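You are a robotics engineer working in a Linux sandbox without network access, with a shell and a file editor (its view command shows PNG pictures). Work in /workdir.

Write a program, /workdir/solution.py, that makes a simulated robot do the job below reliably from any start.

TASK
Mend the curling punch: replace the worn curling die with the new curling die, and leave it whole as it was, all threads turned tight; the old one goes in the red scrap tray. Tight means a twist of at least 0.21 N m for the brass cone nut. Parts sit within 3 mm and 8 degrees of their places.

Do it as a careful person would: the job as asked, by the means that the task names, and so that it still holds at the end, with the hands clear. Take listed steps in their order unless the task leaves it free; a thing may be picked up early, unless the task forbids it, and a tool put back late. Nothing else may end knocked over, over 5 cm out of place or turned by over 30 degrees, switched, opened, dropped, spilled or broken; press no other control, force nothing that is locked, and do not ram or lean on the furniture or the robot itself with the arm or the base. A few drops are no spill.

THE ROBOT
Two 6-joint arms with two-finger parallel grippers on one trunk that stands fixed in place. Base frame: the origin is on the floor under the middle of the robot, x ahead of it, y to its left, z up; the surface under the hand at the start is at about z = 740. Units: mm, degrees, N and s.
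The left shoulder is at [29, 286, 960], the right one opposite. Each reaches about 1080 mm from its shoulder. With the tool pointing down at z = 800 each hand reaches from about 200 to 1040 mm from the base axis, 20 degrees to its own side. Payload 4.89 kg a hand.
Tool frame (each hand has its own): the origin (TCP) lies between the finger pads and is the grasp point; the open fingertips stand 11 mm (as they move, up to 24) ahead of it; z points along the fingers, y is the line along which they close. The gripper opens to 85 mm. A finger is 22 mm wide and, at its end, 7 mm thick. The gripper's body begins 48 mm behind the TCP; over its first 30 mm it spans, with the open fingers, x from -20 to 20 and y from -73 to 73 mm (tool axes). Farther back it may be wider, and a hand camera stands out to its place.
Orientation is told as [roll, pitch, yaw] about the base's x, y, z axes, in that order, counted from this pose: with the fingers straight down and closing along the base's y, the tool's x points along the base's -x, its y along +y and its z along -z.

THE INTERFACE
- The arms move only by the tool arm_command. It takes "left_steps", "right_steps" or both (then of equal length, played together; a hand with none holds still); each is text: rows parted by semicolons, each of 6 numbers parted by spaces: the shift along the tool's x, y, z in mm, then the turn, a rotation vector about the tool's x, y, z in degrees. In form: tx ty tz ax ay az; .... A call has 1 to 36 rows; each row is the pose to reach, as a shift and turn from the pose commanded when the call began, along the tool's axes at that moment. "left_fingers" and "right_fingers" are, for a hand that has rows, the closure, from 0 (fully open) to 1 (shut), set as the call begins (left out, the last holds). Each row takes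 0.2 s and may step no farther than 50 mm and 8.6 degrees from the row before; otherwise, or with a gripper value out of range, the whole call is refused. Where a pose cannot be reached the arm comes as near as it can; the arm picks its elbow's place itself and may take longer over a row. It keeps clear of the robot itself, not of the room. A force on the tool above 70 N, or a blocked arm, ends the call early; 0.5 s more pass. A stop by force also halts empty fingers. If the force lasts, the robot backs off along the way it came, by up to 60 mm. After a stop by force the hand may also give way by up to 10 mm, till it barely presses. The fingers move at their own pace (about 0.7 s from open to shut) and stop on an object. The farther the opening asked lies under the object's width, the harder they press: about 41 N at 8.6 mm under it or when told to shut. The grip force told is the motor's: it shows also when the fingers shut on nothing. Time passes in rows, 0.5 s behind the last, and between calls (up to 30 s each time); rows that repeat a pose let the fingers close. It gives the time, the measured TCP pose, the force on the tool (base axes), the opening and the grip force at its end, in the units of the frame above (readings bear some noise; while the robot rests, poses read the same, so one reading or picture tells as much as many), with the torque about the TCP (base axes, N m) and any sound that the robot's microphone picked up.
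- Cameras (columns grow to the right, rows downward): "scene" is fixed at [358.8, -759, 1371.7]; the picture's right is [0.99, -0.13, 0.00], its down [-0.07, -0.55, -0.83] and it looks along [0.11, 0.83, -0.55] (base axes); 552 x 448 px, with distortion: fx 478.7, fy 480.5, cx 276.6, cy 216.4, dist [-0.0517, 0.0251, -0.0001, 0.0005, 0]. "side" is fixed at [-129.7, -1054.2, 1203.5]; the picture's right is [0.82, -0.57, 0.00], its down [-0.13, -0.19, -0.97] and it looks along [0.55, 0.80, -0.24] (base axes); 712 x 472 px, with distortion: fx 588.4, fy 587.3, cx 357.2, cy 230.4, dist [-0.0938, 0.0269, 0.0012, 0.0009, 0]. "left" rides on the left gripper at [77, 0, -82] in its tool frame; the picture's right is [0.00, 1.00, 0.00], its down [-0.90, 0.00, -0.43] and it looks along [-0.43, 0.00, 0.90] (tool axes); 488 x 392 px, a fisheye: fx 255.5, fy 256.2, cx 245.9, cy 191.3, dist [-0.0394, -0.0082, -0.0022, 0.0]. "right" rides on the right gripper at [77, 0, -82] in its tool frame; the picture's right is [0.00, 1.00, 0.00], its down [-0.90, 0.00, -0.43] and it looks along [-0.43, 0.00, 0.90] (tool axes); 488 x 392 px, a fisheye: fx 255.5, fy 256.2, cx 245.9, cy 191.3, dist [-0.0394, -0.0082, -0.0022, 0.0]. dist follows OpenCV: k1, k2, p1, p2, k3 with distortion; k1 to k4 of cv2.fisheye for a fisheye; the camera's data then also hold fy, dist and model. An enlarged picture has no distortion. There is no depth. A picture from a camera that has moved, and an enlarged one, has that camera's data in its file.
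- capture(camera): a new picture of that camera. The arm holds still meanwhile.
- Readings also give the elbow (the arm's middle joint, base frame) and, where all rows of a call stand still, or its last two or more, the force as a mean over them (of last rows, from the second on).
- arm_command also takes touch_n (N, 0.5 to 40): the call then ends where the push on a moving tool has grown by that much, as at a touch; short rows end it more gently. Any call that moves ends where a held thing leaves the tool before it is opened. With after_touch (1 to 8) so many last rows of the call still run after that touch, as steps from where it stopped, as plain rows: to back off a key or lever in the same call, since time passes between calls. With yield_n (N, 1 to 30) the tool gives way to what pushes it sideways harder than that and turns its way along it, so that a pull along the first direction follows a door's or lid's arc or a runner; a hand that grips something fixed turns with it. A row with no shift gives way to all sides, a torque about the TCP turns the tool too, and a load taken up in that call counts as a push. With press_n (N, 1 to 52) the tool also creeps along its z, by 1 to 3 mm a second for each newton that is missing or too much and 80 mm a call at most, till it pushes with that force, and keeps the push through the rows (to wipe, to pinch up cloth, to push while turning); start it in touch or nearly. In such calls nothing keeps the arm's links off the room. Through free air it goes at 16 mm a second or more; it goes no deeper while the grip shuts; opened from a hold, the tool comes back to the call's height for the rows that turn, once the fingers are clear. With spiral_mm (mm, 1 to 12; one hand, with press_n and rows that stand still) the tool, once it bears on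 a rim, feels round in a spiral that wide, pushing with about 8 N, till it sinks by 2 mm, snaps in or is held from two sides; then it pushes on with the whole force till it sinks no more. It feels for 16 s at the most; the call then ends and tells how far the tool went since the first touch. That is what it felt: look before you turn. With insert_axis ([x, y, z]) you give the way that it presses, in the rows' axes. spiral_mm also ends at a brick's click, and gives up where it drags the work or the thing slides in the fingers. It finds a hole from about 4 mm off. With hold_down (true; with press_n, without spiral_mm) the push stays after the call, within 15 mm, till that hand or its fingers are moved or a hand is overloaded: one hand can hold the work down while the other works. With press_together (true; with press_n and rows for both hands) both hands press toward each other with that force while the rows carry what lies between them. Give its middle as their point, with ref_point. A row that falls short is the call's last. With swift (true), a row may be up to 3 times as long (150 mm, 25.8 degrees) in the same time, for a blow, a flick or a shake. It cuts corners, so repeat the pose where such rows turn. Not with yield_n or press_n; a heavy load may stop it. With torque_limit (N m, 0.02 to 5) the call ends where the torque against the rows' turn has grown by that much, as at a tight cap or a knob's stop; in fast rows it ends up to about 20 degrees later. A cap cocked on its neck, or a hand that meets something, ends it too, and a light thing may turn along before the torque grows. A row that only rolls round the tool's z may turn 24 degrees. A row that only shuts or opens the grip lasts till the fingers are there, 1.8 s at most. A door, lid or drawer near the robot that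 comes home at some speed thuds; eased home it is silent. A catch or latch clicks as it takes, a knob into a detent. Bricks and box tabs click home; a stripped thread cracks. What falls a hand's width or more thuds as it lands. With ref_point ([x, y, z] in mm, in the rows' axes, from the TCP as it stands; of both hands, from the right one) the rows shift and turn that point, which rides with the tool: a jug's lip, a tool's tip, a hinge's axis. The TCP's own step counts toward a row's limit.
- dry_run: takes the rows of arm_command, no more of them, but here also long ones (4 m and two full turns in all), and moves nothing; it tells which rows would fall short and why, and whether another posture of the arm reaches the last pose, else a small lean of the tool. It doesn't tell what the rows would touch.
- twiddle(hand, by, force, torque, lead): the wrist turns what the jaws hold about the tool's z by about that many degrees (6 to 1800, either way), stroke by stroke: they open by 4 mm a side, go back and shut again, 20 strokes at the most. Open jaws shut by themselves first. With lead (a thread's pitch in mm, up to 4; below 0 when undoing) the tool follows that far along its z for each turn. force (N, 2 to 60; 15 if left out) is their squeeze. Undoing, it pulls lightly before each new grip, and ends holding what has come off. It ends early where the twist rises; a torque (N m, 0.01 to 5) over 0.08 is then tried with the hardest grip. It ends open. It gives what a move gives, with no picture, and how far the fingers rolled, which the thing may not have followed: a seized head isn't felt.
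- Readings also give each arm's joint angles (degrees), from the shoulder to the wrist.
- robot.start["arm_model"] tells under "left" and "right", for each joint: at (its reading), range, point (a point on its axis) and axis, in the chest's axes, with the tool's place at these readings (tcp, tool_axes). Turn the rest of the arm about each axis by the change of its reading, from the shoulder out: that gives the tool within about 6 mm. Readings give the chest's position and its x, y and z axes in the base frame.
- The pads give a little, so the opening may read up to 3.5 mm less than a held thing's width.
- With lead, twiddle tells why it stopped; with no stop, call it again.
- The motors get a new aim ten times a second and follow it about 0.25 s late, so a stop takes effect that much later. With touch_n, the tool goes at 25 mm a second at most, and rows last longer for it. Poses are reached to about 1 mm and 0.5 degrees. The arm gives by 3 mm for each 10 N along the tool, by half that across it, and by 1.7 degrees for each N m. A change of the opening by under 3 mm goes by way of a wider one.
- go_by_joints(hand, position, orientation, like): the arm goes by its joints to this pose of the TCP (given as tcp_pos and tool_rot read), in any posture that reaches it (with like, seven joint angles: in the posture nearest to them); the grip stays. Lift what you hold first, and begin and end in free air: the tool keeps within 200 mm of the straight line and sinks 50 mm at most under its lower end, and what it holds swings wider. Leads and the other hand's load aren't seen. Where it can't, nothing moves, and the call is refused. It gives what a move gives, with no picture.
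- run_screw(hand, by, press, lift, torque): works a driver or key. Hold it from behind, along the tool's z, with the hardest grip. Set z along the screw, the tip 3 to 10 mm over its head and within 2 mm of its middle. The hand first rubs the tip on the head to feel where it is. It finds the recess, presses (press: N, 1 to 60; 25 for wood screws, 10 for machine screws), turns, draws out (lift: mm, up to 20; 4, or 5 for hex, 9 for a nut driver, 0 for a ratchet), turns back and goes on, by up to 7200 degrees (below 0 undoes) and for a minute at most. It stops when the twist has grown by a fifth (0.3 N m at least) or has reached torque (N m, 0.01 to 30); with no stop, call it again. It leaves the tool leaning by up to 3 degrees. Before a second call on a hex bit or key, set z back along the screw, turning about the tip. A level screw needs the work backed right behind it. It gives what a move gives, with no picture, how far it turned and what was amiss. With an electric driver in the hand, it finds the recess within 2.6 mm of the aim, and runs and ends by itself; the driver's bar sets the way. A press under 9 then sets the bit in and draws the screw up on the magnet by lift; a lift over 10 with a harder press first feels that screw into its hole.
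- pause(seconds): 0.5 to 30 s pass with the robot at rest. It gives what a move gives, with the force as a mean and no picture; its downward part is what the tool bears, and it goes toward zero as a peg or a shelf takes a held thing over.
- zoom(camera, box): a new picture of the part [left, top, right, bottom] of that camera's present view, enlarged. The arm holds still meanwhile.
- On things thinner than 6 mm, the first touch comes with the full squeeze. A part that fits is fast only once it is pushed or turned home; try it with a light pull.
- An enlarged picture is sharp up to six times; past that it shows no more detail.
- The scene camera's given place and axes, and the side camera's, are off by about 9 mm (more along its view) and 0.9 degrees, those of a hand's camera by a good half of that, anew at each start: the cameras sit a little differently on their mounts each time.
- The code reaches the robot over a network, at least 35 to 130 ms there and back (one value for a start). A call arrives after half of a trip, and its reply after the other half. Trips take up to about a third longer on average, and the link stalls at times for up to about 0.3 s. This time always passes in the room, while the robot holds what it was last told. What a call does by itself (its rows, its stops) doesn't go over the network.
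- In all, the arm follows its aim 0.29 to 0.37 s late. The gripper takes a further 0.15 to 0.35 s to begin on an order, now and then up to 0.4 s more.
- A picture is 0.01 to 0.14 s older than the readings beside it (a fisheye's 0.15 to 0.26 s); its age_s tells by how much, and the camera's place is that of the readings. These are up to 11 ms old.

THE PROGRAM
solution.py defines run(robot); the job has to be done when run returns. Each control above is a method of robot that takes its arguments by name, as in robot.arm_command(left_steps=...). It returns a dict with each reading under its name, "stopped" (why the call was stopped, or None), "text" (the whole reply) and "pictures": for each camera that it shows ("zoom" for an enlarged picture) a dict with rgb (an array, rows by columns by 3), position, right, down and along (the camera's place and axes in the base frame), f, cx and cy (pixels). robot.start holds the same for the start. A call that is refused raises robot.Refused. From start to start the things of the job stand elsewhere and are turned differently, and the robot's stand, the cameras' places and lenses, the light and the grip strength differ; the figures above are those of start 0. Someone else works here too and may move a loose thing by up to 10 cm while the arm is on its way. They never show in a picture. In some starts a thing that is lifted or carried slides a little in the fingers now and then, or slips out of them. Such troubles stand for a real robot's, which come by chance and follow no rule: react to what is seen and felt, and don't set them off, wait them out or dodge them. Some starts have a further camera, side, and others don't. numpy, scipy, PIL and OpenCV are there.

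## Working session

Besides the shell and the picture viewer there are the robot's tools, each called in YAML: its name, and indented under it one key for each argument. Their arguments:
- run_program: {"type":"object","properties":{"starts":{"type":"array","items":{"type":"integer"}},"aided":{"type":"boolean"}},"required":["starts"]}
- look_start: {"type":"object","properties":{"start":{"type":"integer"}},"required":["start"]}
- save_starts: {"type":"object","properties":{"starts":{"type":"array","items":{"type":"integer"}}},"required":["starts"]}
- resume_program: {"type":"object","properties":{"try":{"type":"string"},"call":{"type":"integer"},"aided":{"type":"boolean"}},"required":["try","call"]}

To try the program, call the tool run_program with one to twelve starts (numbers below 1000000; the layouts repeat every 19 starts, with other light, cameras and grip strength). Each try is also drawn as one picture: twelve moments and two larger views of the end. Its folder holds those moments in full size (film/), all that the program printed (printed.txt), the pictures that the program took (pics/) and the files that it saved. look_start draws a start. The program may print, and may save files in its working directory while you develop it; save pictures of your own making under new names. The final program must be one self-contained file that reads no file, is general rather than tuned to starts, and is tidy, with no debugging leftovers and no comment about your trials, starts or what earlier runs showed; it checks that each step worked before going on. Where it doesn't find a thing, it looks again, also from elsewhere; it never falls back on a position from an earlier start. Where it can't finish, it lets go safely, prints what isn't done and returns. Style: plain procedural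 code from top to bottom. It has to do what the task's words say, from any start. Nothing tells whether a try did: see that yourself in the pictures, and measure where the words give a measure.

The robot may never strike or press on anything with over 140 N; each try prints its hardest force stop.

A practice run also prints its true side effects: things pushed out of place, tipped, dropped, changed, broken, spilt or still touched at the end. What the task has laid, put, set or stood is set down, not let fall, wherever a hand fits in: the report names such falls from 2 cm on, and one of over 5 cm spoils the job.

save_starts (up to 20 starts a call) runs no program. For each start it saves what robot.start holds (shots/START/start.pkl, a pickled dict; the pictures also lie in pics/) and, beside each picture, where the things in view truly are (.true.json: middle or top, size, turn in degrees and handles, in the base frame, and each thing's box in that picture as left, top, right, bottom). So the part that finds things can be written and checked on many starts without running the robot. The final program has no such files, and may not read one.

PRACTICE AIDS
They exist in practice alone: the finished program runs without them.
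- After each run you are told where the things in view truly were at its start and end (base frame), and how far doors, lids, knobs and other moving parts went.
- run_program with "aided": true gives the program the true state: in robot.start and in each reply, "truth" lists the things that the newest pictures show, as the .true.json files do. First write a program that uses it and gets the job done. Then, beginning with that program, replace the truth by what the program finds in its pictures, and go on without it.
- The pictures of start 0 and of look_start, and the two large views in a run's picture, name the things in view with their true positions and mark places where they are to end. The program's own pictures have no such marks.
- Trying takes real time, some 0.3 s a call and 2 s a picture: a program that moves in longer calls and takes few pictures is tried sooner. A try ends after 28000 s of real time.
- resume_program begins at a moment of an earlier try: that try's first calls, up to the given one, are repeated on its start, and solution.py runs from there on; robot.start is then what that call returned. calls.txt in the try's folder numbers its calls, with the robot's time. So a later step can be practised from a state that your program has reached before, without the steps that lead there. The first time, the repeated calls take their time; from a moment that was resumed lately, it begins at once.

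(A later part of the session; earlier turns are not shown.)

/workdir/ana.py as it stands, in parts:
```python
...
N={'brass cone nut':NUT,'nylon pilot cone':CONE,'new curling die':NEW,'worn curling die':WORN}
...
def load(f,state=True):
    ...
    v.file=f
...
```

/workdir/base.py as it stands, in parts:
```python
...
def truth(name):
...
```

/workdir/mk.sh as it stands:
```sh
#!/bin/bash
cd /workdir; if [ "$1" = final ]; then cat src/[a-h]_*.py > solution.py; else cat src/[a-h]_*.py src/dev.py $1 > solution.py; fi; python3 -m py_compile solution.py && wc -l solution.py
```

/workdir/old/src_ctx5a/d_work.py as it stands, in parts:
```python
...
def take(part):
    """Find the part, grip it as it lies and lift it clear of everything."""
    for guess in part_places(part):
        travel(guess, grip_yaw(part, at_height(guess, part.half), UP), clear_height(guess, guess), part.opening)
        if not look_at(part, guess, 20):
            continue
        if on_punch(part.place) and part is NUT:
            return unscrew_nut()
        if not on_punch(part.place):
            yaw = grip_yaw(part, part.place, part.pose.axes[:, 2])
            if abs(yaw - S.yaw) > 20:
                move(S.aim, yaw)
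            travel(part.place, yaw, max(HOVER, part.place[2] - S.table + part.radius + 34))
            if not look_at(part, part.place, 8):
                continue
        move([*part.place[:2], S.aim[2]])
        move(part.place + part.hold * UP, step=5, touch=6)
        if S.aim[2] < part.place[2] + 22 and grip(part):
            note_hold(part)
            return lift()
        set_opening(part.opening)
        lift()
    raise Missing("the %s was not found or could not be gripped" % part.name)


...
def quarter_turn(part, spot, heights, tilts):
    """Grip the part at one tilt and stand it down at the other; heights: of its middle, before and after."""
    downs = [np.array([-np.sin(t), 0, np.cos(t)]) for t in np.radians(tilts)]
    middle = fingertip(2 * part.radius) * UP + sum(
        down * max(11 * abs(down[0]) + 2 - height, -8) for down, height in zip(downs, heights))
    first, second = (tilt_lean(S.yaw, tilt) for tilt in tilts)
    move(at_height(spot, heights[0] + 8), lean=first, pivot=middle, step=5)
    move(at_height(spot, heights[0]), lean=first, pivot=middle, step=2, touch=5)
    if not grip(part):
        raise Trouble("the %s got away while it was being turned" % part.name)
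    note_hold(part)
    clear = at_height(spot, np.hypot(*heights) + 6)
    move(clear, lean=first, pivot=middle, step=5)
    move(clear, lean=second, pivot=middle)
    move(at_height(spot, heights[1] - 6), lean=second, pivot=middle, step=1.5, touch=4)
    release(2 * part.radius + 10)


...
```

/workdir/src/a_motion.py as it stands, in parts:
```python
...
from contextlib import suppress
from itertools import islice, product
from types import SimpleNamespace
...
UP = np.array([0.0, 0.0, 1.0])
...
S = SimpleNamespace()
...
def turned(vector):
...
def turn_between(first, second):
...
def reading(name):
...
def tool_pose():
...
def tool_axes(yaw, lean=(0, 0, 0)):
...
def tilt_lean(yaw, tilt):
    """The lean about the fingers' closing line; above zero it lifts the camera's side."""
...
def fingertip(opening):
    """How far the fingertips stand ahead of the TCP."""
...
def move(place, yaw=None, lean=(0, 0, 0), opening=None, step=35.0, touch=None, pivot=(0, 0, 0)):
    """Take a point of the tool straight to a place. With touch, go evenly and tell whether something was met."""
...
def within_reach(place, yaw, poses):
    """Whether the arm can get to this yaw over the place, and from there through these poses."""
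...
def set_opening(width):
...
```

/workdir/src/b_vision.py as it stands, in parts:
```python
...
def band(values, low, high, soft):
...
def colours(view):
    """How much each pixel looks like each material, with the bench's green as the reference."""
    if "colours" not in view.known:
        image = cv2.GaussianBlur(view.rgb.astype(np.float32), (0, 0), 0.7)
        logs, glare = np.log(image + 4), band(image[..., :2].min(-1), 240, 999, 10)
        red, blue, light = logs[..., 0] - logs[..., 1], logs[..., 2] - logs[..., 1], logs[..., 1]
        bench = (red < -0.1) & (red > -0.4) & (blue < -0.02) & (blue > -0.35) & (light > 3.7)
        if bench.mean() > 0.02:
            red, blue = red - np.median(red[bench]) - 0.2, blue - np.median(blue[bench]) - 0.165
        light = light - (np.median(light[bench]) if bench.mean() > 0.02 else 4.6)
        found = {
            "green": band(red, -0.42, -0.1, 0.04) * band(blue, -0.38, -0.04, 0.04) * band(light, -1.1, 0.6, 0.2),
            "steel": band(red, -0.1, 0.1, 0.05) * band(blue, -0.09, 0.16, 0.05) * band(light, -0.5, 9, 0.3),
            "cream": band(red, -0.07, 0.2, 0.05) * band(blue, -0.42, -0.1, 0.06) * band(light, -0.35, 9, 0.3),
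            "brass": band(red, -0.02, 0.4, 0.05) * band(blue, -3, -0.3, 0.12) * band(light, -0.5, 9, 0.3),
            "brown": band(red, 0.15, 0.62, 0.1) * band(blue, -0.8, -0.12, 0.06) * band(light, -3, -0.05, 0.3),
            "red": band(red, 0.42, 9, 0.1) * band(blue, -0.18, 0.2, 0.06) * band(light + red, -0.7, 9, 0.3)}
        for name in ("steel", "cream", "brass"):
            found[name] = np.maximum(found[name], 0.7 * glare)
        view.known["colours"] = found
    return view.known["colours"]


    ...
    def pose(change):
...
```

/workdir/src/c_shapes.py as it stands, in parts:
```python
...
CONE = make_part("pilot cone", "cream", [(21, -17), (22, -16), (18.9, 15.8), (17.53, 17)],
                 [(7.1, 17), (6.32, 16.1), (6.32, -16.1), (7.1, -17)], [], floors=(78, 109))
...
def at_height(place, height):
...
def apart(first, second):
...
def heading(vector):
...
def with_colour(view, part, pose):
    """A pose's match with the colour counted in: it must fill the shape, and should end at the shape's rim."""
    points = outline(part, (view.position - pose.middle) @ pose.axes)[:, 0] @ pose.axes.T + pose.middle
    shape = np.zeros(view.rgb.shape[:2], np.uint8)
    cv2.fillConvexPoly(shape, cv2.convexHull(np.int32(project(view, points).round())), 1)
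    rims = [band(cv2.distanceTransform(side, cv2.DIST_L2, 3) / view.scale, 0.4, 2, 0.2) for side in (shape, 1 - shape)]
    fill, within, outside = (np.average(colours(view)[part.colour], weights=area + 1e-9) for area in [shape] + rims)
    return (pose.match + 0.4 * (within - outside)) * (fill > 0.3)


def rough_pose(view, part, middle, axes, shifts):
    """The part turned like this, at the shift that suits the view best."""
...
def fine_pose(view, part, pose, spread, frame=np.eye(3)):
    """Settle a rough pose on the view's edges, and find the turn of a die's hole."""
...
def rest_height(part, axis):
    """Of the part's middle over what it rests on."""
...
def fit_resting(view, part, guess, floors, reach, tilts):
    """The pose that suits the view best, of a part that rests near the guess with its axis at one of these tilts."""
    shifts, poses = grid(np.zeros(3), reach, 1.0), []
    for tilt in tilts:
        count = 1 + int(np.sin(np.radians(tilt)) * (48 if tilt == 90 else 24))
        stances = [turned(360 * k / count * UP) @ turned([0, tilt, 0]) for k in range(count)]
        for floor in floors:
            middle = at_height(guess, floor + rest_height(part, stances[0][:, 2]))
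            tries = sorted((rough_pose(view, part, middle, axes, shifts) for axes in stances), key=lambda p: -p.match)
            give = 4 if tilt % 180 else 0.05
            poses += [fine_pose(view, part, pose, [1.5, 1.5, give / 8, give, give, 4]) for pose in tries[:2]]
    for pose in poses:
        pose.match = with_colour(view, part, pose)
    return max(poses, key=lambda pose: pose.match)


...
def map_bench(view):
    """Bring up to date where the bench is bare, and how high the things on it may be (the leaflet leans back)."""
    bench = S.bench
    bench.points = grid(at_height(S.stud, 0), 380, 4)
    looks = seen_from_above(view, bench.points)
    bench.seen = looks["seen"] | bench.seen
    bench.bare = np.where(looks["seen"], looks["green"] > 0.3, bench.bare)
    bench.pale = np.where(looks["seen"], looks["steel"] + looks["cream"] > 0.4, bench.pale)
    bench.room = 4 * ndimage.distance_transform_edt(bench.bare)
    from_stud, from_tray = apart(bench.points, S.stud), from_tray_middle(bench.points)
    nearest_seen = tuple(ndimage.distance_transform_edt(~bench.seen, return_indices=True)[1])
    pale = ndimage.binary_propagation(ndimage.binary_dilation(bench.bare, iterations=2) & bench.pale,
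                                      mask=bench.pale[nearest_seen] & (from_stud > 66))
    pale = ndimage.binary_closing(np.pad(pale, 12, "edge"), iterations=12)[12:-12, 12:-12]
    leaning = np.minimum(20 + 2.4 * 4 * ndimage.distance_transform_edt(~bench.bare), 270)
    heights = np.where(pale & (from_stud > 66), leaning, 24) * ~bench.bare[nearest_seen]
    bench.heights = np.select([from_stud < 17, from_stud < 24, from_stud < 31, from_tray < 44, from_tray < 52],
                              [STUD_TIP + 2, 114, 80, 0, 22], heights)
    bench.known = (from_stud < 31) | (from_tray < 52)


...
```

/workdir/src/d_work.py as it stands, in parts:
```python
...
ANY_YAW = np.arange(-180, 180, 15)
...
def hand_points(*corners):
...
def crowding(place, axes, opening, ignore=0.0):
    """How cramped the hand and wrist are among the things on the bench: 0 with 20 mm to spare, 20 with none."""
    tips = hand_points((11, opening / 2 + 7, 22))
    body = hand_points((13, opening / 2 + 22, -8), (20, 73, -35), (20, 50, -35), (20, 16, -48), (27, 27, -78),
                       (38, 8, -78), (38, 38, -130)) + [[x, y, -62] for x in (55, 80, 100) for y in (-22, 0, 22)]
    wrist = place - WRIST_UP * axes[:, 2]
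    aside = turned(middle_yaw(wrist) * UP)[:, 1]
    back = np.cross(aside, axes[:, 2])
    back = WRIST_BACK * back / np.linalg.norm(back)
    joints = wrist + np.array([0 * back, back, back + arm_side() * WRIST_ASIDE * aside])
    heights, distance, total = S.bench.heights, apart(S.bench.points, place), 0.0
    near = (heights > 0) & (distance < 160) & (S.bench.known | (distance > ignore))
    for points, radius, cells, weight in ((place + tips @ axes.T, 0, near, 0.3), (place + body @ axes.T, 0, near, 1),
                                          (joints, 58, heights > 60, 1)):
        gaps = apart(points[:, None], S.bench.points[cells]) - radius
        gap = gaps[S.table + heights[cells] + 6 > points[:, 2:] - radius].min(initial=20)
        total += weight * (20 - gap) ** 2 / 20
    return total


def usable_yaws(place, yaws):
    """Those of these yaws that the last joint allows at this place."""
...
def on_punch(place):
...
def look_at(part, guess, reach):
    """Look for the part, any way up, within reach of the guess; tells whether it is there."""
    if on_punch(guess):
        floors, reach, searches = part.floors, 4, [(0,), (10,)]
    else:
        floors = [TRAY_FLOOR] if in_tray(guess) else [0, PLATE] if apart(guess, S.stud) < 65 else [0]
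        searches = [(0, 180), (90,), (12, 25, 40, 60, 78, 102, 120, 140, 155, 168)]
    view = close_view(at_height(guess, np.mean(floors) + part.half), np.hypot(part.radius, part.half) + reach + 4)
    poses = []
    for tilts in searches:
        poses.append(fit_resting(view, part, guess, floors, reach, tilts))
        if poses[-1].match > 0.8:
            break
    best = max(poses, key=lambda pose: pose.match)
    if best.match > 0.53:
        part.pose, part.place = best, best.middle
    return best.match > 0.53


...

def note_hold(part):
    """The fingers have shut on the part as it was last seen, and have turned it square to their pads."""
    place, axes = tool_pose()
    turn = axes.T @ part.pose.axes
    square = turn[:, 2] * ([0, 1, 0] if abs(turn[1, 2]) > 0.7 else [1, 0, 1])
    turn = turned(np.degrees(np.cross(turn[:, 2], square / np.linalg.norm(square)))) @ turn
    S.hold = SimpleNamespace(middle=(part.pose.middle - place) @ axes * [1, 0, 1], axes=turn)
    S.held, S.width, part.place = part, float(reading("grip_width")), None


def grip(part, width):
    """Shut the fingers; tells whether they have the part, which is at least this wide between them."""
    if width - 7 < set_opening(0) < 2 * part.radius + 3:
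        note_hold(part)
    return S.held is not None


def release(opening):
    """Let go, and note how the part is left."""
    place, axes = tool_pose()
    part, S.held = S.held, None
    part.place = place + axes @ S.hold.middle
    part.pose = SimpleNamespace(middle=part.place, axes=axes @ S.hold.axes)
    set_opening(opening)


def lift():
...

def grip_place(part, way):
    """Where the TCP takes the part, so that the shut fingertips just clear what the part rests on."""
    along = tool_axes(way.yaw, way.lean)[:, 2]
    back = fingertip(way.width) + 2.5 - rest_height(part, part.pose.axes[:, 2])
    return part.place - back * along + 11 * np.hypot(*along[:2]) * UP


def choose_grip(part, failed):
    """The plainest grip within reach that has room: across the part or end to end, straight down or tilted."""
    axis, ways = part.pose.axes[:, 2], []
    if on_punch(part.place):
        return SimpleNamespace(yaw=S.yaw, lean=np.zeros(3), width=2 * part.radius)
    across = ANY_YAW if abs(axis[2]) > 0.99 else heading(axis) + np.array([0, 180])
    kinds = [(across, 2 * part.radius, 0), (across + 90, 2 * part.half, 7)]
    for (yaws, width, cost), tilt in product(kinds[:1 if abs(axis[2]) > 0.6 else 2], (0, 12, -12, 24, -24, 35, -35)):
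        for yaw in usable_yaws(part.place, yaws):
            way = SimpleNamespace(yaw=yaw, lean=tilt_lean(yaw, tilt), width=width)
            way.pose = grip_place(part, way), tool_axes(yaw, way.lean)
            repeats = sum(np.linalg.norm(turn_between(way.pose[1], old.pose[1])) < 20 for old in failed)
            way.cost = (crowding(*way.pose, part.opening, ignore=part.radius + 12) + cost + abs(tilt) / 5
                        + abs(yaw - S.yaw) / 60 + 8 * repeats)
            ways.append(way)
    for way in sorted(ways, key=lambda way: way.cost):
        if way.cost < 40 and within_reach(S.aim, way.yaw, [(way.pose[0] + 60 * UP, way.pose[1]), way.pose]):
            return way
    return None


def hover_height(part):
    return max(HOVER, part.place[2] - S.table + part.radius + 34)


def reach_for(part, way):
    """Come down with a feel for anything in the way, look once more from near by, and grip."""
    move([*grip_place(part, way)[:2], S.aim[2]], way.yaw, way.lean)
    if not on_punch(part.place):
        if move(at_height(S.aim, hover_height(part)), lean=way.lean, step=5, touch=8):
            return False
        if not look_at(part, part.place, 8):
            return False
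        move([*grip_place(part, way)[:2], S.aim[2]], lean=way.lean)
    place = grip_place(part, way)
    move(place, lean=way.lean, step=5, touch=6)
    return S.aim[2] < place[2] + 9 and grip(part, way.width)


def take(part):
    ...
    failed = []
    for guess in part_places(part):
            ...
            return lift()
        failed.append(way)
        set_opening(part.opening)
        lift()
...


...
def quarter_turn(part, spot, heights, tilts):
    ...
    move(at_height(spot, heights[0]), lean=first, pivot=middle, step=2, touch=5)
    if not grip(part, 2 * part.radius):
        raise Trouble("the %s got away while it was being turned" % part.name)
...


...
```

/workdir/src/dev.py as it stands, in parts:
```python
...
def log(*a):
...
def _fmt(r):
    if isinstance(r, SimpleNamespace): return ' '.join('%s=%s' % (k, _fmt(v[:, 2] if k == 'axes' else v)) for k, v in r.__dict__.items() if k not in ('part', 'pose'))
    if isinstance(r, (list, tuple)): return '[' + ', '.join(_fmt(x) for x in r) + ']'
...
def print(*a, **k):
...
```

```bash
cd /workdir && cat > ed.py <<'E'
A,B,C,D='src/a_motion.py','src/b_vision.py','src/c_shapes.py','src/d_work.py'
def sub(f, old, new):
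    s=open(f).read(); assert s.count(old)==1,(f,old,s.count(old)); open(f,'w').write(s.replace(old,new))
def cut(f, start, end, new):
    s=open(f).read(); i=s.index(start); j=s.index(end,i); open(f,'w').write(s[:i]+new+s[j:])
E
python3 - <<'E'
from ed import *
sub(B,'band(blue, -0.42, -0.1, 0.06) * band(light, -0.35, 9, 0.3),','band(blue, -0.42, -0.13, 0.06) * band(light, -0.35, 9, 0.3),')
sub(B,'''            "steel": band''','''            "pale": band(red, -0.1, 0.2, 0.05) * band(blue, -0.42, 0.16, 0.05) * band(light, -0.5, 9, 0.3),
            "steel": band''')
sub(B,'''        for name in ("steel", "cream", "brass"):
            found[name] = np.maximum(found[name], 0.7 * glare)
''','''        for name, share in (("pale", 1), ("steel", 0.7), ("brass", 0.7), ("cream", 0.35)):
            found[name] = np.maximum(found[name], share * glare)
''')
sub(C,'looks["steel"] + looks["cream"] > 0.4','looks["pale"] > 0.4')
sub(C,'* (fill > 0.3)','* band(fill, 0.5, 9, 0.2)')
cut(C,'''        count = 1 + int(''','''    for pose in poses:''','''        count = 1 + int(np.sin(np.radians(tilt)) * (48 if abs(tilt - 90) < 10 else 24))
        stances = [turned(360 * k / count * UP) @ turned([0, tilt, 0]) for k in range(count)]
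        for floor in floors:
            middle = at_height(guess, floor + rest_height(part, stances[0][:, 2]))
            tries = [rough_pose(view, part, middle, axes, shifts) for axes in stances]
            matches = np.array([pose.match for pose in tries])
            tops = np.flatnonzero(matches == ndimage.maximum_filter1d(matches, 3, mode="wrap"))
            give = 4 if tilt % 180 else 0.05
            poses += [fine_pose(view, part, tries[k], [1.5, 1.5, give / 8, give, give, 4])
                      for k in sorted(tops, key=lambda k: -matches[k])[:3]]
''')
sub(D,'searches = [(0, 180), (90,), (12, 25, 40, 60, 78, 102, 120, 140, 155, 168)]','searches = [(0, 180), (97 if part is CONE else 90,), (12, 25, 40, 60, 78, 106, 122, 140, 155, 168)]')
sub(D,'''    poses = []
    for tilts in searches:''','''    if colours(view)[part.colour].sum() / view.scale ** 2 < 1.5 * part.radius * part.half:
        return False
    poses = []
    for tilts in searches:''')
sub(D,'''    if best.match > 0.53:
        part.pose, part.place = best, best.middle
    return best.match > 0.53''','''    if best.match > 0.58:
        part.pose, part.place = best, best.middle
    return best.match > 0.58''')
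cut(D,'''    tips = hand_points(''','''    body = ''','''    tips = hand_points((11, opening / 2 + 7, 22), (11, opening / 2 - 4, 22))
''')
cut(D,'''    heights, distance, total =''','''    return total''','''    heights, distance, total = S.bench.heights, apart(S.bench.points, place), 0.0
    near = (heights > 0) & (distance < 160) & (S.bench.known | (distance > ignore))
    tips, body = place + tips @ axes.T, place + body @ axes.T
    for points, radius, cells, margin, worst in ((tips, 0, near, 16, 6), (tips, 1, near & S.bench.known, 6, 16),
                                                 (body, 0, near, 20, 20), (joints, 58, heights > 60, 20, 20)):
        gaps = apart(points[:, None], S.bench.points[cells]) - radius
        gap = gaps[S.table + heights[cells] + 6 > points[:, 2:] - radius].min(initial=margin)
        total += worst * (1 - gap / margin) ** 2
''')
sub(D,'among the things on the bench: 0 with 20 mm to spare, 20 with none."""','among the things on the bench: 0 with room to spare, about 20 with none."""')
cut(D,'def note_hold','def release','''def note_hold(part):
    """The fingers have shut on the part as it was last seen, and have turned it square to their pads."""
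    place, axes = tool_pose()
    S.held, S.width, part.place = part, float(reading("grip_width")), None
    turn = axes.T @ part.pose.axes
    if S.width < 2 * part.half + 2 or abs(turn[1, 2]) > 0.8:
        turn = turned([np.copysign(90, -turn[1, 2]), 0, 0])
    else:
        square = turn[:, 2] * [1, 0, 1]
        turn = turned(np.degrees(np.cross(turn[:, 2], square / np.linalg.norm(square)))) @ turn
    S.hold = SimpleNamespace(middle=(part.pose.middle - place) @ axes * [1, 0, 1], axes=turn)


def least_width(part):
    """Between fingers that shut on the part as it rests: one on its side may be taken end to end."""
    return 2 * (part.radius if abs(part.pose.axes[2, 2]) > 0.6 else part.half)


def grip(part):
    """Shut the fingers; tells whether they have the part."""
    if least_width(part) - 7 < set_opening(0) < 2 * part.radius + 3:
        note_hold(part)
    return S.held is not None


''')
cut(D,'def grip_place','def hover_height','''def grip_place(part, way):
    """Where the TCP takes the part, so that the shut fingertips just clear what the part rests on."""
    along = way.axes[:, 2]
    back = fingertip(least_width(part)) + 2.5 - rest_height(part, part.pose.axes[:, 2])
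    return part.place - back * along + 11 * np.hypot(*along[:2]) * UP


def way_to_grip(part, yaw, tilt):
    """A grip and its cost: best is straight down and square across the part, then end to end."""
    lean = tilt_lean(yaw, tilt)
    axes = tool_axes(yaw, lean)
    skew = np.arcsin(min(abs(part.pose.axes[:, 2] @ axes[:, 1]), 1))
    width = sum(rest_height(part, [np.cos(skew), 0, side * np.sin(skew)]) for side in (-1, 1))
    cost = min(20 * skew, 7 + 20 * (np.pi / 2 - skew)) + abs(tilt) / 5 + abs(yaw - S.yaw) / 60
    return SimpleNamespace(yaw=yaw, lean=lean, axes=axes, opening=width + 14, cost=cost)


def choose_grip(part, failed):
    """The plainest grip that has room, is within reach and has not failed before; None if there is none."""
    if on_punch(part.place):
        return way_to_grip(part, S.yaw, 0)
    axis = part.pose.axes[:, 2]
    yaws = usable_yaws(part.place, ANY_YAW + (heading(axis) if abs(axis[2]) < 0.995 else S.yaw))
    ways = [way_to_grip(part, yaw, tilt) for yaw in yaws for tilt in (0, 12, -12, 24, -24, 35, -35)]
    for way in ways:
        way.cost += crowding(grip_place(part, way), way.axes, way.opening, ignore=part.radius + 12)
        way.cost += 8 * sum(np.linalg.norm(turn_between(way.axes, old.axes)) < 25 for old in failed)
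    for way in sorted(ways, key=lambda way: way.cost):
        poses = [(grip_place(part, way) + rise * UP, way.axes) for rise in (60, 0)]
        if way.cost < 40 and within_reach(S.aim, way.yaw, poses):
            return way
    return None


''')
sub(D,'move([*grip_place(part, way)[:2], S.aim[2]], way.yaw, way.lean)','move([*grip_place(part, way)[:2], S.aim[2]], way.yaw, way.lean, way.opening)')
sub(D,'and grip(part, way.width)','and grip(part)')
sub(D,'if not grip(part, 2 * part.radius):','if not grip(part):')
sub(D,'''        failed.append(way)
        set_opening(part.opening)''','''        failed.append(way)
        set_opening(way.opening)''')
sub(A,'from itertools import islice, product','from itertools import islice')
sub('src/dev.py',"not in ('part', 'pose'))","not in ('part', 'pose') and not (k == 'axes' and hasattr(r, 'cost')))")
E
./mk.sh src/x_near.py
cat > t21.py <<'E'
# look_at on recorded pictures: old log against the present code
from ana import *
import ana
P={p.name:p for p in N.values()}; T={p.name:k for k,p in N.items()}
only=os.environ.get('ONLY','')
for pat in sys.argv[1:]:
  for d in sorted(glob.glob('runs/'+pat)):
    cur=None; best={}
    for l in open(d+'/log.txt'):
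        m=re.match(r'#(\d+) zoom',l)
        if m: cur=int(m.group(1))
        m=re.match(r'   >> fit_resting (.*) middle=(\[.*?\]) axes=(\[.*?\]) match=(\S+)',l)
        if m and float(m.group(4))>best.get(cur,(0.3,))[0]: best[cur]=(float(m.group(4)),m.group(1),np.array(eval(m.group(2))),np.array(eval(m.group(3))))
    for n,(match,name,mid,ax) in best.items():
        if match>0.8 and abs(ax[2])>0.999: continue
        v=load('%s/v%03d.pkl'%(d,n)); p=P[name]; t=v.truth.get(T[name])
        if not v.truth or only not in name: continue
        v.scale=v.focal[0]/np.linalg.norm(mid-v.position)
        ana.close_view=lambda *a: v
        got=[]; orig=ana.fit_resting
        ana.fit_resting=lambda *a: (got.append(orig(*a)),got[-1])[1]
        t0=time.time(); ok=look_at(p,mid+[3,-2,0],10); ana.fit_resting=orig
        true=t is not None and 'centre' in t and apart(t['centre'],mid)<15
        b=max(got,key=lambda g:g.match) if got else None
        print(d[5:],n,name[:9],'old %.2f'%match,ax,'->',ok,['%.2f'%g.match for g in got],b and b.axes[:,2],*(['tilt',t['tilt'],'err',b.middle-t['centre']] if true and b else ['FALSE']),'%.0fs'%(time.time()-t0),flush=True)
E
python3 t21.py '023_start2[02]' > /tmp/a.txt & python3 t21.py '023_start2[14]' > /tmp/b.txt; wait; cat /tmp/a.txt /tmp/b.txt
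```

```text
1442 solution.py
023_start20 225 pilot con old 0.78 [-0.15  0.14 -0.98] -> False [] None FALSE 0s
023_start20 235 pilot con old 0.81 [ 0.47 -0.86 -0.17] -> True ['0.40', '0.97'] [ 0.41 -0.9  -0.15] tilt 98 err [-0.07  0.29  0.69] 2s
023_start20 260 pilot con old 0.56 [ 0.46  0.87 -0.2 ] -> False [] None FALSE 0s
023_start20 286 pilot con old 0.67 [-0.96 -0.26 -0.15] -> True ['0.38', '0.85'] [ 0.41 -0.9  -0.15] tilt 98 err [-0.37 -0.07  0.82] 2s
023_start20 293 pilot con old 0.61 [ 0.97 -0.    0.24] -> True ['0.46', '0.74', '0.62'] [ 0.41 -0.9  -0.12] tilt 98 err [ 0.52 -0.37 -0.52] 9s
023_start20 317 pilot con old 0.81 [ 0.25 -0.95 -0.2 ] -> True ['0.41', '0.90'] [ 0.26 -0.96 -0.12] tilt 98 err [ 0.96  0.16 -0.54] 2s
023_start20 352 pilot con old 0.57 [-0.98  0.04 -0.21] -> False [] None FALSE 0s
023_start20 357 pilot con old 0.44 [-0.85  0.11 -0.52] -> False [] None FALSE 0s
023_start20 370 pilot con old 0.74 [ 0.99 -0.    0.16] -> True ['0.44', '0.84'] [ 0.26 -0.96 -0.14] tilt 98 err [ 0.41 -0.41  0.35] 2s
023_start20 377 pilot con old 1.08 [ 0.26 -0.96 -0.09] -> True ['0.41', '1.15'] [ 0.28 -0.95 -0.12] tilt 98 err [ 2.49 -0.37  1.96] 2s
023_start20 387 pilot con old 0.77 [-0.15  0.15 -0.98] -> False [] None FALSE 0s
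023_start20 456 pilot con old 0.77 [ 0.  0. -1.] -> False [] None FALSE 0s
023_start20 473 pilot con old 0.79 [-0.15  0.17 -0.97] -> False [] None FALSE 0s
023_start20 484 pilot con old 0.77 [-0.01 -0.98 -0.19] -> True ['0.53', '0.90'] [-0.02 -0.99 -0.14] tilt 99 err [-0.25  0.21  0.81] 2s
023_start20 490 pilot con old 0.99 [ 0.02 -1.   -0.05] -> True ['0.58', '1.14'] [-0.02 -0.99 -0.13] tilt 99 err [ 0.87 -0.19  1.1 ] 2s
023_start20 507 pilot con old 0.95 [-0.23 -0.97 -0.04] -> True ['0.58', '1.22'] [-0.24 -0.96 -0.12] tilt 98 err [0.01 0.85 1.18] 2s
023_start20 510 pilot con old 1.04 [-0.21 -0.98 -0.01] -> True ['0.54', '1.09'] [-0.25 -0.96 -0.11] tilt 98 err [0.94 0.26 1.6 ] 3s
023_start20 515 pilot con old 0.93 [-0.24 -0.97 -0.07] -> True ['0.45', '1.14'] [-0.25 -0.96 -0.15] tilt 98 err [-0.38 -0.11  0.59] 2s
023_start20 564 pilot con old 0.96 [-0.79  0.62 -0.04] -> True ['0.52', '1.09'] [-0.8   0.58 -0.13] tilt 98 err [0.16 1.   2.37] 2s
023_start20 569 pilot con old 0.84 [-0.82  0.57 -0.05] -> True ['0.49', '1.01'] [-0.79  0.59 -0.15] tilt 98 err [-0.13 -0.3   0.64] 2s
023_start20 650 new die old 0.90 [0.07 0.19 0.98] -> True ['0.69', '0.42', '0.90'] [0.07 0.19 0.98] tilt 15 err [ 0.52 -0.41  0.48] 19s
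023_start22 273 pilot con old 1.13 [ 0.03 -0.26  0.96] -> True ['0.65', '0.62', '1.10'] [ 0.04 -0.29  0.96] tilt 19 err [-0.51 -1.56  0.35] 14s
023_start22 450 new die old 1.14 [ 0.04 -0.29  0.96] -> True ['0.76', '0.43', '1.08'] [ 0.02 -0.23  0.97] tilt 18 err [-0.17 -0.28 -0.03] 18s
023_start21 155 pilot con old 1.11 [-0.02 -0.44  0.9 ] -> True ['0.58', '0.56', '1.14'] [-0.01 -0.45  0.89] tilt 26 err [ 0.19 -0.06 -0.23] 18s
023_start21 160 pilot con old 1.07 [-0.01 -0.42  0.91] -> True ['0.52', '0.54', '1.08'] [-0.01 -0.42  0.91] tilt 26 err [ 0.3  -0.62 -0.77] 18s
023_start21 168 pilot con old 0.38 [ 1.   -0.03  0.01] -> False [] None FALSE 0s
023_start21 179 pilot con old 1.11 [-0.02 -0.44  0.9 ] -> True ['0.56', '0.55', '1.12'] [-0.02 -0.45  0.89] tilt 26 err [ 0.18 -0.18 -0.17] 16s
023_start21 184 pilot con old 1.06 [ 0.12 -0.39  0.91] -> True ['0.71', '0.61', '1.12'] [-0.06 -0.43  0.9 ] tilt 26 err [ 1.08 -0.49 -0.85] 14s
023_start21 198 pilot con old 1.13 [-0.   -0.46  0.89] -> True ['0.55', '0.52', '1.12'] [-0.   -0.45  0.89] tilt 26 err [0.07 0.28 0.33] 14s
023_start21 203 pilot con old 1.06 [-0.01 -0.46  0.89] -> True ['0.53', '0.54', '1.07'] [-0.01 -0.46  0.89] tilt 26 err [0.29 0.18 0.15] 14s
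023_start21 260 brass con old 0.98 [ 0.01 -0.58  0.82] -> True ['0.61', '0.46', '0.98'] [ 0.01 -0.58  0.82] tilt 35 err [-0.09 -1.74  2.3 ] 14s
023_start21 265 brass con old 1.08 [ 0.   -0.56  0.83] -> True ['0.52', '0.79', '1.08'] [-0.   -0.56  0.83] tilt 35 err [ 0.03 -1.87  0.52] 11s
023_start21 312 pilot con old 1.18 [-0.06  0.4   0.91] -> True ['0.77', '0.61', '1.28'] [-0.04  0.41  0.91] tilt 25 err [0.87 0.72 0.66] 17s
023_start21 328 pilot con old 1.24 [-0.05  0.39  0.92] -> True ['0.77', '0.60', '1.25'] [-0.05  0.39  0.92] tilt 25 err [ 1.13  0.14 -0.56] 13s
023_start21 333 pilot con old 1.15 [-0.    0.43  0.91] -> True ['0.55', '0.57', '1.15'] [-0.    0.43  0.9 ] tilt 25 err [-0.08  1.24  1.43] 16s
023_start21 385 new die old 1.08 [-0.38 -0.03  0.92] -> True ['0.75', '0.45', '1.09'] [-0.38 -0.03  0.92] tilt 23 err [ 0.54 -0.04 -0.94] 24s
023_start24 137 brass con old 0.98 [0.01 0.63 0.78] -> True ['0.57', '0.37', '0.98'] [0.01 0.63 0.78] tilt 39 err [-0.31  0.84  2.84] 13s
023_start24 142 brass con old 1.07 [-0.02  0.62  0.79] -> True ['0.46', '0.52', '1.08'] [-0.02  0.62  0.79] tilt 39 err [0.2  0.94 0.36] 14s
023_start24 181 pilot con old 0.88 [-1.    0.09 -0.04] -> True ['0.40', '1.04'] [-0.99  0.1  -0.13] tilt 99 err [0.77 0.39 0.31] 2s
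023_start24 186 pilot con old 0.88 [-1.    0.09 -0.05] -> True ['0.45', '1.10'] [-0.98  0.1  -0.15] tilt 99 err [-0.04  0.46  1.44] 2s
023_start24 273 brass con old 0.99 [0.04 0.59 0.81] -> True ['0.64', '0.47', '1.00'] [0.03 0.6  0.8 ] tilt 37 err [-0.38  0.44  2.21] 19s
023_start24 278 brass con old 1.11 [0.01 0.59 0.81] -> True ['0.54', '0.50', '1.07'] [0.01 0.59 0.81] tilt 37 err [ 0.38 -0.52 -0.51] 17s
023_start24 322 pilot con old 1.03 [0.04 0.2  0.98] -> True ['0.82'] [0. 0. 1.] tilt 17 err [-0.26  6.12  5.03] 1s
023_start24 327 pilot con old 1.14 [-0.02  0.36  0.93] -> True ['0.70', '0.57', '1.11'] [0.04 0.26 0.97] tilt 17 err [-0.5   1.33  1.36] 21s
023_start24 379 new die old 1.11 [-0.   -0.24  0.97] -> True ['0.75', '0.35', '1.11'] [-0.   -0.24  0.97] tilt 14 err [-0.71  0.12 -0.1 ] 26s
```

```bash
cd /workdir && ./mk.sh
```

```text
1422 solution.py
```

run_program:
  starts: [31,45,46,47,48,49,50,51]
  aided: true

```text
start 31: the program ran to its end; ended at 715 s after 382 calls; force stops 0; side effects: none; picture: runs/024_start31/film.png
truly, at the start (base frame, mm): new curling die middle [408.0, -23.0, 748.0], turned -43.0 degrees; nylon pilot cone middle [485.0, -90.0, 835.0], turned -90.0 degrees; brass cone nut middle [485.0, -90.0, 861.0], turned -90.0 degrees; worn curling die middle [485.0, -90.0, 810.0], turned -90.0 degrees; red scrap tray top [528.0, -214.0, 744.0], turned -76.0 degrees; brass ejector middle [579.0, 295.0, 774.0], turned -90.0 degrees; brass ejector middle [637.0, 295.0, 774.0], turned -90.0 degrees; curling punch leaflet middle [756.0, 25.0, 873.0], turned -77.0 degrees; brass ejector middle [695.0, 295.0, 774.0], turned -90.0 degrees; brass ejector middle [753.0, 295.0, 774.0], turned -90.0 degrees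; nylon cup mould middle [595.0, 378.0, 764.0], turned -90.0 degrees; five-cup stack middle [700.0, -480.0, 773.0], turned -140.0 degrees; brass ejector middle [811.0, 295.0, 774.0], turned -90.0 degrees; nylon cup mould middle [692.0, 378.0, 764.0], turned -90.0 degrees; five-cup stack middle [670.0, -575.0, 773.0], turned -70.0 degrees; red scrap tray middle [528.0, -214.0, 751.0], turned -76.0 degrees
truly, at the end (base frame, mm): new curling die middle [485.0, -90.0, 810.0], turned -31.0 degrees; nylon pilot cone middle [485.0, -90.0, 835.0], turned -83.0 degrees; brass cone nut middle [485.0, -90.0, 861.0], turned 90.0 degrees; worn curling die middle [528.0, -216.0, 752.0], turned -117.0 degrees; red scrap tray top [528.0, -214.0, 744.0], turned -76.0 degrees; nylon cup mould middle [595.0, 475.0, 764.0], turned -90.0 degrees; red scrap tray middle [528.0, -214.0, 751.0], turned -76.0 degrees; curling punch leaflet middle [756.0, 25.0, 873.0], turned -77.0 degrees; nylon cup mould middle [595.0, 378.0, 764.0], turned -90.0 degrees; brass ejector middle [579.0, 295.0, 774.0], turned -90.0 degrees; nylon cup mould middle [692.0, 475.0, 764.0], turned -90.0 degrees; brass ejector middle [637.0, 295.0, 774.0], turned -90.0 degrees
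Trying again: the pilot cone slipped out of the fingers.
Trying again: the brass cone nut slipped out of the fingers.
Trying again: the brass cone nut slipped out of the fingers.
The punch is mended; the nut bore a twist of 0.38 N m.
robot time 714.6 real 877

start 45: the program ran to its end; ended at 571 s after 312 calls; force stops 0; side effects: none; picture: runs/024_start45/film.png
truly, at the start (base frame, mm): new curling die middle [331.0, 179.0, 748.0], turned -158.0 degrees; nylon pilot cone middle [385.0, 10.0, 835.0], turned -90.0 degrees; brass cone nut middle [385.0, 10.0, 861.0], turned -90.0 degrees; worn curling die middle [385.0, 10.0, 810.0], turned -90.0 degrees; red scrap tray top [352.0, -114.0, 744.0], turned -10.0 degrees; brass ejector middle [479.0, 395.0, 774.0], turned -90.0 degrees; brass ejector middle [537.0, 395.0, 774.0], turned -90.0 degrees; curling punch leaflet middle [625.0, 134.0, 873.0], turned -82.0 degrees; brass ejector middle [595.0, 395.0, 774.0], turned -90.0 degrees; brass ejector middle [653.0, 395.0, 774.0], turned -90.0 degrees; five-cup stack middle [600.0, -380.0, 773.0], turned -140.0 degrees; nylon cup mould middle [495.0, 478.0, 764.0], turned -90.0 degrees; brass ejector middle [711.0, 395.0, 774.0], turned -90.0 degrees; nylon cup mould middle [592.0, 478.0, 764.0], turned -90.0 degrees; red scrap tray middle [352.0, -114.0, 751.0], turned -10.0 degrees; five-cup stack middle [705.0, -370.0, 773.0], turned -90.0 degrees
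truly, at the end (base frame, mm): new curling die middle [385.0, 10.0, 810.0], turned -151.0 degrees; nylon pilot cone middle [385.0, 10.0, 835.0], turned -76.0 degrees; brass cone nut middle [385.0, 10.0, 861.0], turned 119.0 degrees; worn curling die middle [352.0, -113.0, 752.0], turned -54.0 degrees; red scrap tray top [352.0, -114.0, 744.0], turned -10.0 degrees; five-cup stack middle [570.0, -475.0, 773.0], turned -70.0 degrees; five-cup stack middle [600.0, -380.0, 773.0], turned -140.0 degrees; red scrap tray middle [352.0, -114.0, 751.0], turned -10.0 degrees; curling punch leaflet middle [625.0, 134.0, 873.0], turned -82.0 degrees; five-cup stack middle [675.0, -465.0, 773.0], turned -15.0 degrees
The punch is mended; the nut bore a twist of 0.37 N m.
robot time 571.2 real 708

start 46: the program ran to its end; ended at 590 s after 326 calls; force stops 0; side effects: none; picture: runs/024_start46/film.png
truly, at the start (base frame, mm): new curling die middle [415.0, 214.0, 748.0], turned 92.0 degrees; nylon pilot cone middle [435.0, 60.0, 835.0], turned -90.0 degrees; brass cone nut middle [435.0, 60.0, 861.0], turned -90.0 degrees; worn curling die middle [435.0, 60.0, 810.0], turned -90.0 degrees; red scrap tray top [504.0, -63.0, 744.0], turned -69.0 degrees; brass ejector middle [645.0, 445.0, 774.0], turned -90.0 degrees; brass ejector middle [703.0, 445.0, 774.0], turned -90.0 degrees; brass ejector middle [587.0, 445.0, 774.0], turned -90.0 degrees; brass ejector middle [761.0, 445.0, 774.0], turned -90.0 degrees; brass ejector middle [529.0, 445.0, 774.0], turned -90.0 degrees; nylon cup mould middle [642.0, 528.0, 764.0], turned -90.0 degrees; blue clamp bell middle [745.0, 524.0, 765.0], turned -90.0 degrees; nylon cup mould middle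 [545.0, 528.0, 764.0], turned -90.0 degrees; red scrap tray middle [504.0, -63.0, 751.0], turned -69.0 degrees; nylon cup mould middle [642.0, 625.0, 764.0], turned -90.0 degrees; nylon cup mould middle [739.0, 625.0, 764.0], turned -90.0 degrees
truly, at the end (base frame, mm): new curling die middle [435.0, 60.0, 810.0], turned 89.0 degrees; nylon pilot cone middle [435.0, 60.0, 835.0], turned -77.0 degrees; brass cone nut middle [435.0, 60.0, 861.0], turned 52.0 degrees; worn curling die middle [505.0, -63.0, 752.0], turned -114.0 degrees; red scrap tray top [504.0, -63.0, 744.0], turned -69.0 degrees; five-cup stack middle [620.0, -425.0, 773.0], turned -70.0 degrees; red scrap tray middle [504.0, -63.0, 751.0], turned -69.0 degrees; curling punch leaflet middle [709.0, 126.0, 873.0], turned -93.0 degrees; five-cup stack middle [650.0, -330.0, 773.0], turned -140.0 degrees
The punch is mended; the nut bore a twist of 0.39 N m.
robot time 589.8 real 763

start 47: the program ran to its end; ended at 579 s after 309 calls; force stops 0; side effects: none; picture: runs/024_start47/film.png
truly, at the start (base frame, mm): new curling die middle [631.0, 40.0, 748.0], turned 98.0 degrees; nylon pilot cone middle [535.0, 60.0, 835.0], turned -90.0 degrees; brass cone nut middle [535.0, 60.0, 861.0], turned -90.0 degrees; worn curling die middle [535.0, 60.0, 810.0], turned -90.0 degrees; red scrap tray top [512.0, 166.0, 744.0], turned -20.0 degrees; brass ejector middle [629.0, 445.0, 774.0], turned -90.0 degrees; brass ejector middle [687.0, 445.0, 774.0], turned -90.0 degrees; brass ejector middle [745.0, 445.0, 774.0], turned -90.0 degrees; brass ejector middle [803.0, 445.0, 774.0], turned -90.0 degrees; nylon cup mould middle [645.0, 528.0, 764.0], turned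 -90.0 degrees; red scrap tray middle [512.0, 166.0, 751.0], turned -20.0 degrees; curling punch leaflet middle [820.0, 113.0, 873.0], turned -91.0 degrees; brass ejector middle [861.0, 445.0, 774.0], turned -90.0 degrees; nylon cup mould middle [742.0, 528.0, 764.0], turned -90.0 degrees; five-cup stack middle [750.0, -330.0, 773.0], turned -140.0 degrees; blue clamp bell middle [845.0, 524.0, 765.0], turned -90.0 degrees
truly, at the end (base frame, mm): new curling die middle [535.0, 60.0, 810.0], turned 89.0 degrees; nylon pilot cone middle [535.0, 60.0, 835.0], turned -118.0 degrees; brass cone nut middle [535.0, 60.0, 861.0], turned 93.0 degrees; worn curling die middle [511.0, 164.0, 752.0], turned -156.0 degrees; red scrap tray top [512.0, 166.0, 744.0], turned -20.0 degrees; red scrap tray middle [512.0, 166.0, 751.0], turned -20.0 degrees; curling punch leaflet middle [820.0, 113.0, 873.0], turned -91.0 degrees
The punch is mended; the nut bore a twist of 0.36 N m.
robot time 579.0 real 691

start 48: the program ran to its end; ended at 800 s after 423 calls; force stops 0; side effects: none; picture: runs/024_start48/film.png
truly, at the start (base frame, mm): new curling die middle [352.0, 67.0, 748.0], turned 67.0 degrees; nylon pilot cone middle [385.0, -90.0, 835.0], turned -90.0 degrees; brass cone nut middle [385.0, -90.0, 861.0], turned -90.0 degrees; worn curling die middle [385.0, -90.0, 810.0], turned -90.0 degrees; red scrap tray top [374.0, -198.0, 744.0], turned -90.0 degrees; curling punch leaflet middle [627.0, -50.0, 873.0], turned -91.0 degrees; brass ejector middle [595.0, 295.0, 774.0], turned -90.0 degrees; brass ejector middle [653.0, 295.0, 774.0], turned -90.0 degrees; brass ejector middle [537.0, 295.0, 774.0], turned -90.0 degrees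; brass ejector middle [711.0, 295.0, 774.0], turned -90.0 degrees; brass ejector middle [479.0, 295.0, 774.0], turned -90.0 degrees; five-cup stack middle [600.0, -480.0, 773.0], turned -140.0 degrees; five-cup stack middle [705.0, -470.0, 773.0], turned -90.0 degrees; nylon cup mould middle [592.0, 378.0, 764.0], turned -90.0 degrees; blue clamp bell middle [695.0, 374.0, 765.0], turned -90.0 degrees; nylon cup mould middle [495.0, 378.0, 764.0], turned -90.0 degrees
truly, at the end (base frame, mm): new curling die middle [385.0, -90.0, 810.0], turned 89.0 degrees; nylon pilot cone middle [385.0, -90.0, 835.0], turned -142.0 degrees; brass cone nut middle [385.0, -90.0, 861.0], turned -131.0 degrees; worn curling die middle [375.0, -197.0, 752.0], turned -45.0 degrees; red scrap tray top [374.0, -198.0, 744.0], turned -90.0 degrees; nylon cup mould middle [495.0, 475.0, 764.0], turned -90.0 degrees; curling punch leaflet middle [627.0, -50.0, 873.0], turned -91.0 degrees; nylon cup mould middle [495.0, 378.0, 764.0], turned -90.0 degrees; red scrap tray middle [374.0, -198.0, 751.0], turned -90.0 degrees; nylon cup mould middle [592.0, 475.0, 764.0], turned -90.0 degrees; brass ejector middle [479.0, 295.0, 774.0], turned -90.0 degrees; brass ejector middle [537.0, 295.0, 774.0], turned -90.0 degrees; nylon cup mould middle [592.0, 378.0, 764.0], turned -90.0 degrees; brass ejector middle [595.0, 295.0, 774.0], turned -90.0 degrees; nylon cup mould middle [689.0, 475.0, 764.0], turned -90.0 degrees
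Trying again: the brass cone nut slipped out of the fingers.
Trying again: the brass cone nut slipped out of the fingers.
Trying again: the brass cone nut slipped out of the fingers.
Trying again: the brass cone nut slipped out of the fingers.
Trying again: the brass cone nut slipped out of the fingers.
The punch is mended; the nut bore a twist of 0.35 N m.
robot time 799.7 real 1048

start 49: the program ran to its end; ended at 572 s after 302 calls; force stops 0; side effects: none; picture: runs/024_start49/film.png
truly, at the start (base frame, mm): new curling die middle [527.0, 197.0, 748.0], turned -134.0 degrees; nylon pilot cone middle [485.0, 110.0, 835.0], turned -90.0 degrees; brass cone nut middle [485.0, 110.0, 861.0], turned -90.0 degrees; worn curling die middle [485.0, 110.0, 810.0], turned -90.0 degrees; red scrap tray top [502.0, -11.0, 744.0], turned -73.0 degrees; brass ejector middle [579.0, 495.0, 774.0], turned -90.0 degrees; brass ejector middle [637.0, 495.0, 774.0], turned -90.0 degrees; brass ejector middle [695.0, 495.0, 774.0], turned -90.0 degrees; red scrap tray middle [502.0, -11.0, 751.0], turned -73.0 degrees; brass ejector middle [753.0, 495.0, 774.0], turned -90.0 degrees; five-cup stack middle [700.0, -280.0, 773.0], turned -140.0 degrees; nylon cup mould middle [595.0, 578.0, 764.0], turned -90.0 degrees; curling punch leaflet middle [707.0, 170.0, 873.0], turned -91.0 degrees; nylon cup mould middle [692.0, 578.0, 764.0], turned -90.0 degrees; brass ejector middle [811.0, 495.0, 774.0], turned -90.0 degrees; five-cup stack middle [670.0, -375.0, 773.0], turned -70.0 degrees
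truly, at the end (base frame, mm): new curling die middle [485.0, 110.0, 810.0], turned -89.0 degrees; nylon pilot cone middle [485.0, 110.0, 835.0], turned -76.0 degrees; brass cone nut middle [485.0, 110.0, 861.0], turned 62.0 degrees; worn curling die middle [502.0, -12.0, 752.0], turned -117.0 degrees; red scrap tray top [502.0, -11.0, 744.0], turned -73.0 degrees; curling punch leaflet middle [707.0, 170.0, 873.0], turned -91.0 degrees; red scrap tray middle [502.0, -11.0, 751.0], turned -73.0 degrees; five-cup stack middle [670.0, -375.0, 773.0], turned -70.0 degrees
The punch is mended; the nut bore a twist of 0.36 N m.
robot time 572.2 real 679

start 50: the program ran to its end; ended at 582 s after 312 calls; force stops 0; side effects: none; picture: runs/024_start50/film.png
truly, at the start (base frame, mm): new curling die middle [408.0, -23.0, 748.0], turned -43.0 degrees; nylon pilot cone middle [485.0, -90.0, 835.0], turned -90.0 degrees; brass cone nut middle [485.0, -90.0, 861.0], turned -90.0 degrees; worn curling die middle [485.0, -90.0, 810.0], turned -90.0 degrees; red scrap tray top [528.0, -215.0, 744.0], turned -76.0 degrees; curling punch leaflet middle [756.0, 25.0, 873.0], turned -77.0 degrees; brass ejector middle [579.0, 295.0, 774.0], turned -90.0 degrees; brass ejector middle [637.0, 295.0, 774.0], turned -90.0 degrees; brass ejector middle [695.0, 295.0, 774.0], turned -90.0 degrees; five-cup stack middle [700.0, -480.0, 773.0], turned -140.0 degrees; five-cup stack middle [670.0, -575.0, 773.0], turned -70.0 degrees; brass ejector middle [753.0, 295.0, 774.0], turned -90.0 degrees; red scrap tray middle [528.0, -215.0, 751.0], turned -76.0 degrees; five-cup stack middle [805.0, -470.0, 773.0], turned -90.0 degrees; five-cup stack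 middle [775.0, -565.0, 773.0], turned -15.0 degrees; nylon cup mould middle [595.0, 378.0, 764.0], turned -90.0 degrees
truly, at the end (base frame, mm): new curling die middle [485.0, -90.0, 810.0], turned -30.0 degrees; nylon pilot cone middle [485.0, -90.0, 835.0], turned -92.0 degrees; brass cone nut middle [485.0, -90.0, 861.0], turned 114.0 degrees; worn curling die middle [529.0, -216.0, 752.0], turned -120.0 degrees; red scrap tray top [528.0, -215.0, 744.0], turned -76.0 degrees; nylon cup mould middle [595.0, 475.0, 764.0], turned -90.0 degrees; red scrap tray middle [528.0, -215.0, 751.0], turned -76.0 degrees; curling punch leaflet middle [756.0, 25.0, 873.0], turned -77.0 degrees; nylon cup mould middle [595.0, 378.0, 764.0], turned -90.0 degrees; brass ejector middle [579.0, 295.0, 774.0], turned -90.0 degrees; nylon cup mould middle [692.0, 475.0, 764.0], turned -90.0 degrees; brass ejector middle [637.0, 295.0, 774.0], turned -90.0 degrees
The punch is mended; the nut bore a twist of 0.37 N m.
robot time 581.4 real 726

start 51: the program ran to its end; ended at 564 s after 302 calls; force stops 0; side effects: none; picture: runs/024_start51/film.png
truly, at the start (base frame, mm): new curling die middle [261.0, 23.0, 748.0], turned -36.0 degrees; nylon pilot cone middle [385.0, 10.0, 835.0], turned -90.0 degrees; brass cone nut middle [385.0, 10.0, 861.0], turned -90.0 degrees; worn curling die middle [385.0, 10.0, 810.0], turned -90.0 degrees; red scrap tray top [317.0, -104.0, 744.0], turned -71.0 degrees; brass ejector middle [711.0, 395.0, 774.0], turned -90.0 degrees; brass ejector middle [653.0, 395.0, 774.0], turned -90.0 degrees; brass ejector middle [595.0, 395.0, 774.0], turned -90.0 degrees; curling punch leaflet middle [586.0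, 120.0, 873.0], turned -84.0 degrees; brass ejector middle [537.0, 395.0, 774.0], turned -90.0 degrees; blue clamp bell middle [695.0, 474.0, 765.0], turned -90.0 degrees; brass ejector middle [479.0, 395.0, 774.0], turned -90.0 degrees; nylon cup mould middle [592.0, 478.0, 764.0], turned -90.0 degrees; five-cup stack middle [600.0, -380.0, 773.0], turned -140.0 degrees; five-cup stack middle [705.0, -370.0, 773.0], turned -90.0 degrees; five-cup stack middle [675.0, -465.0, 773.0], turned -15.0 degrees
truly, at the end (base frame, mm): new curling die middle [385.0, 10.0, 810.0], turned -30.0 degrees; nylon pilot cone middle [385.0, 10.0, 835.0], turned -90.0 degrees; brass cone nut middle [385.0, 10.0, 861.0], turned 91.0 degrees; worn curling die middle [317.0, -104.0, 752.0], turned -117.0 degrees; red scrap tray top [317.0, -104.0, 744.0], turned -71.0 degrees; five-cup stack middle [570.0, -475.0, 773.0], turned -70.0 degrees; curling punch leaflet middle [586.0, 120.0, 873.0], turned -84.0 degrees; five-cup stack middle [600.0, -380.0, 773.0], turned -140.0 degrees; red scrap tray middle [317.0, -104.0, 751.0], turned -71.0 degrees; five-cup stack middle [675.0, -465.0, 773.0], turned -15.0 degrees
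The punch is mended; the nut bore a twist of 0.37 N m.
robot time 563.5 real 698
```

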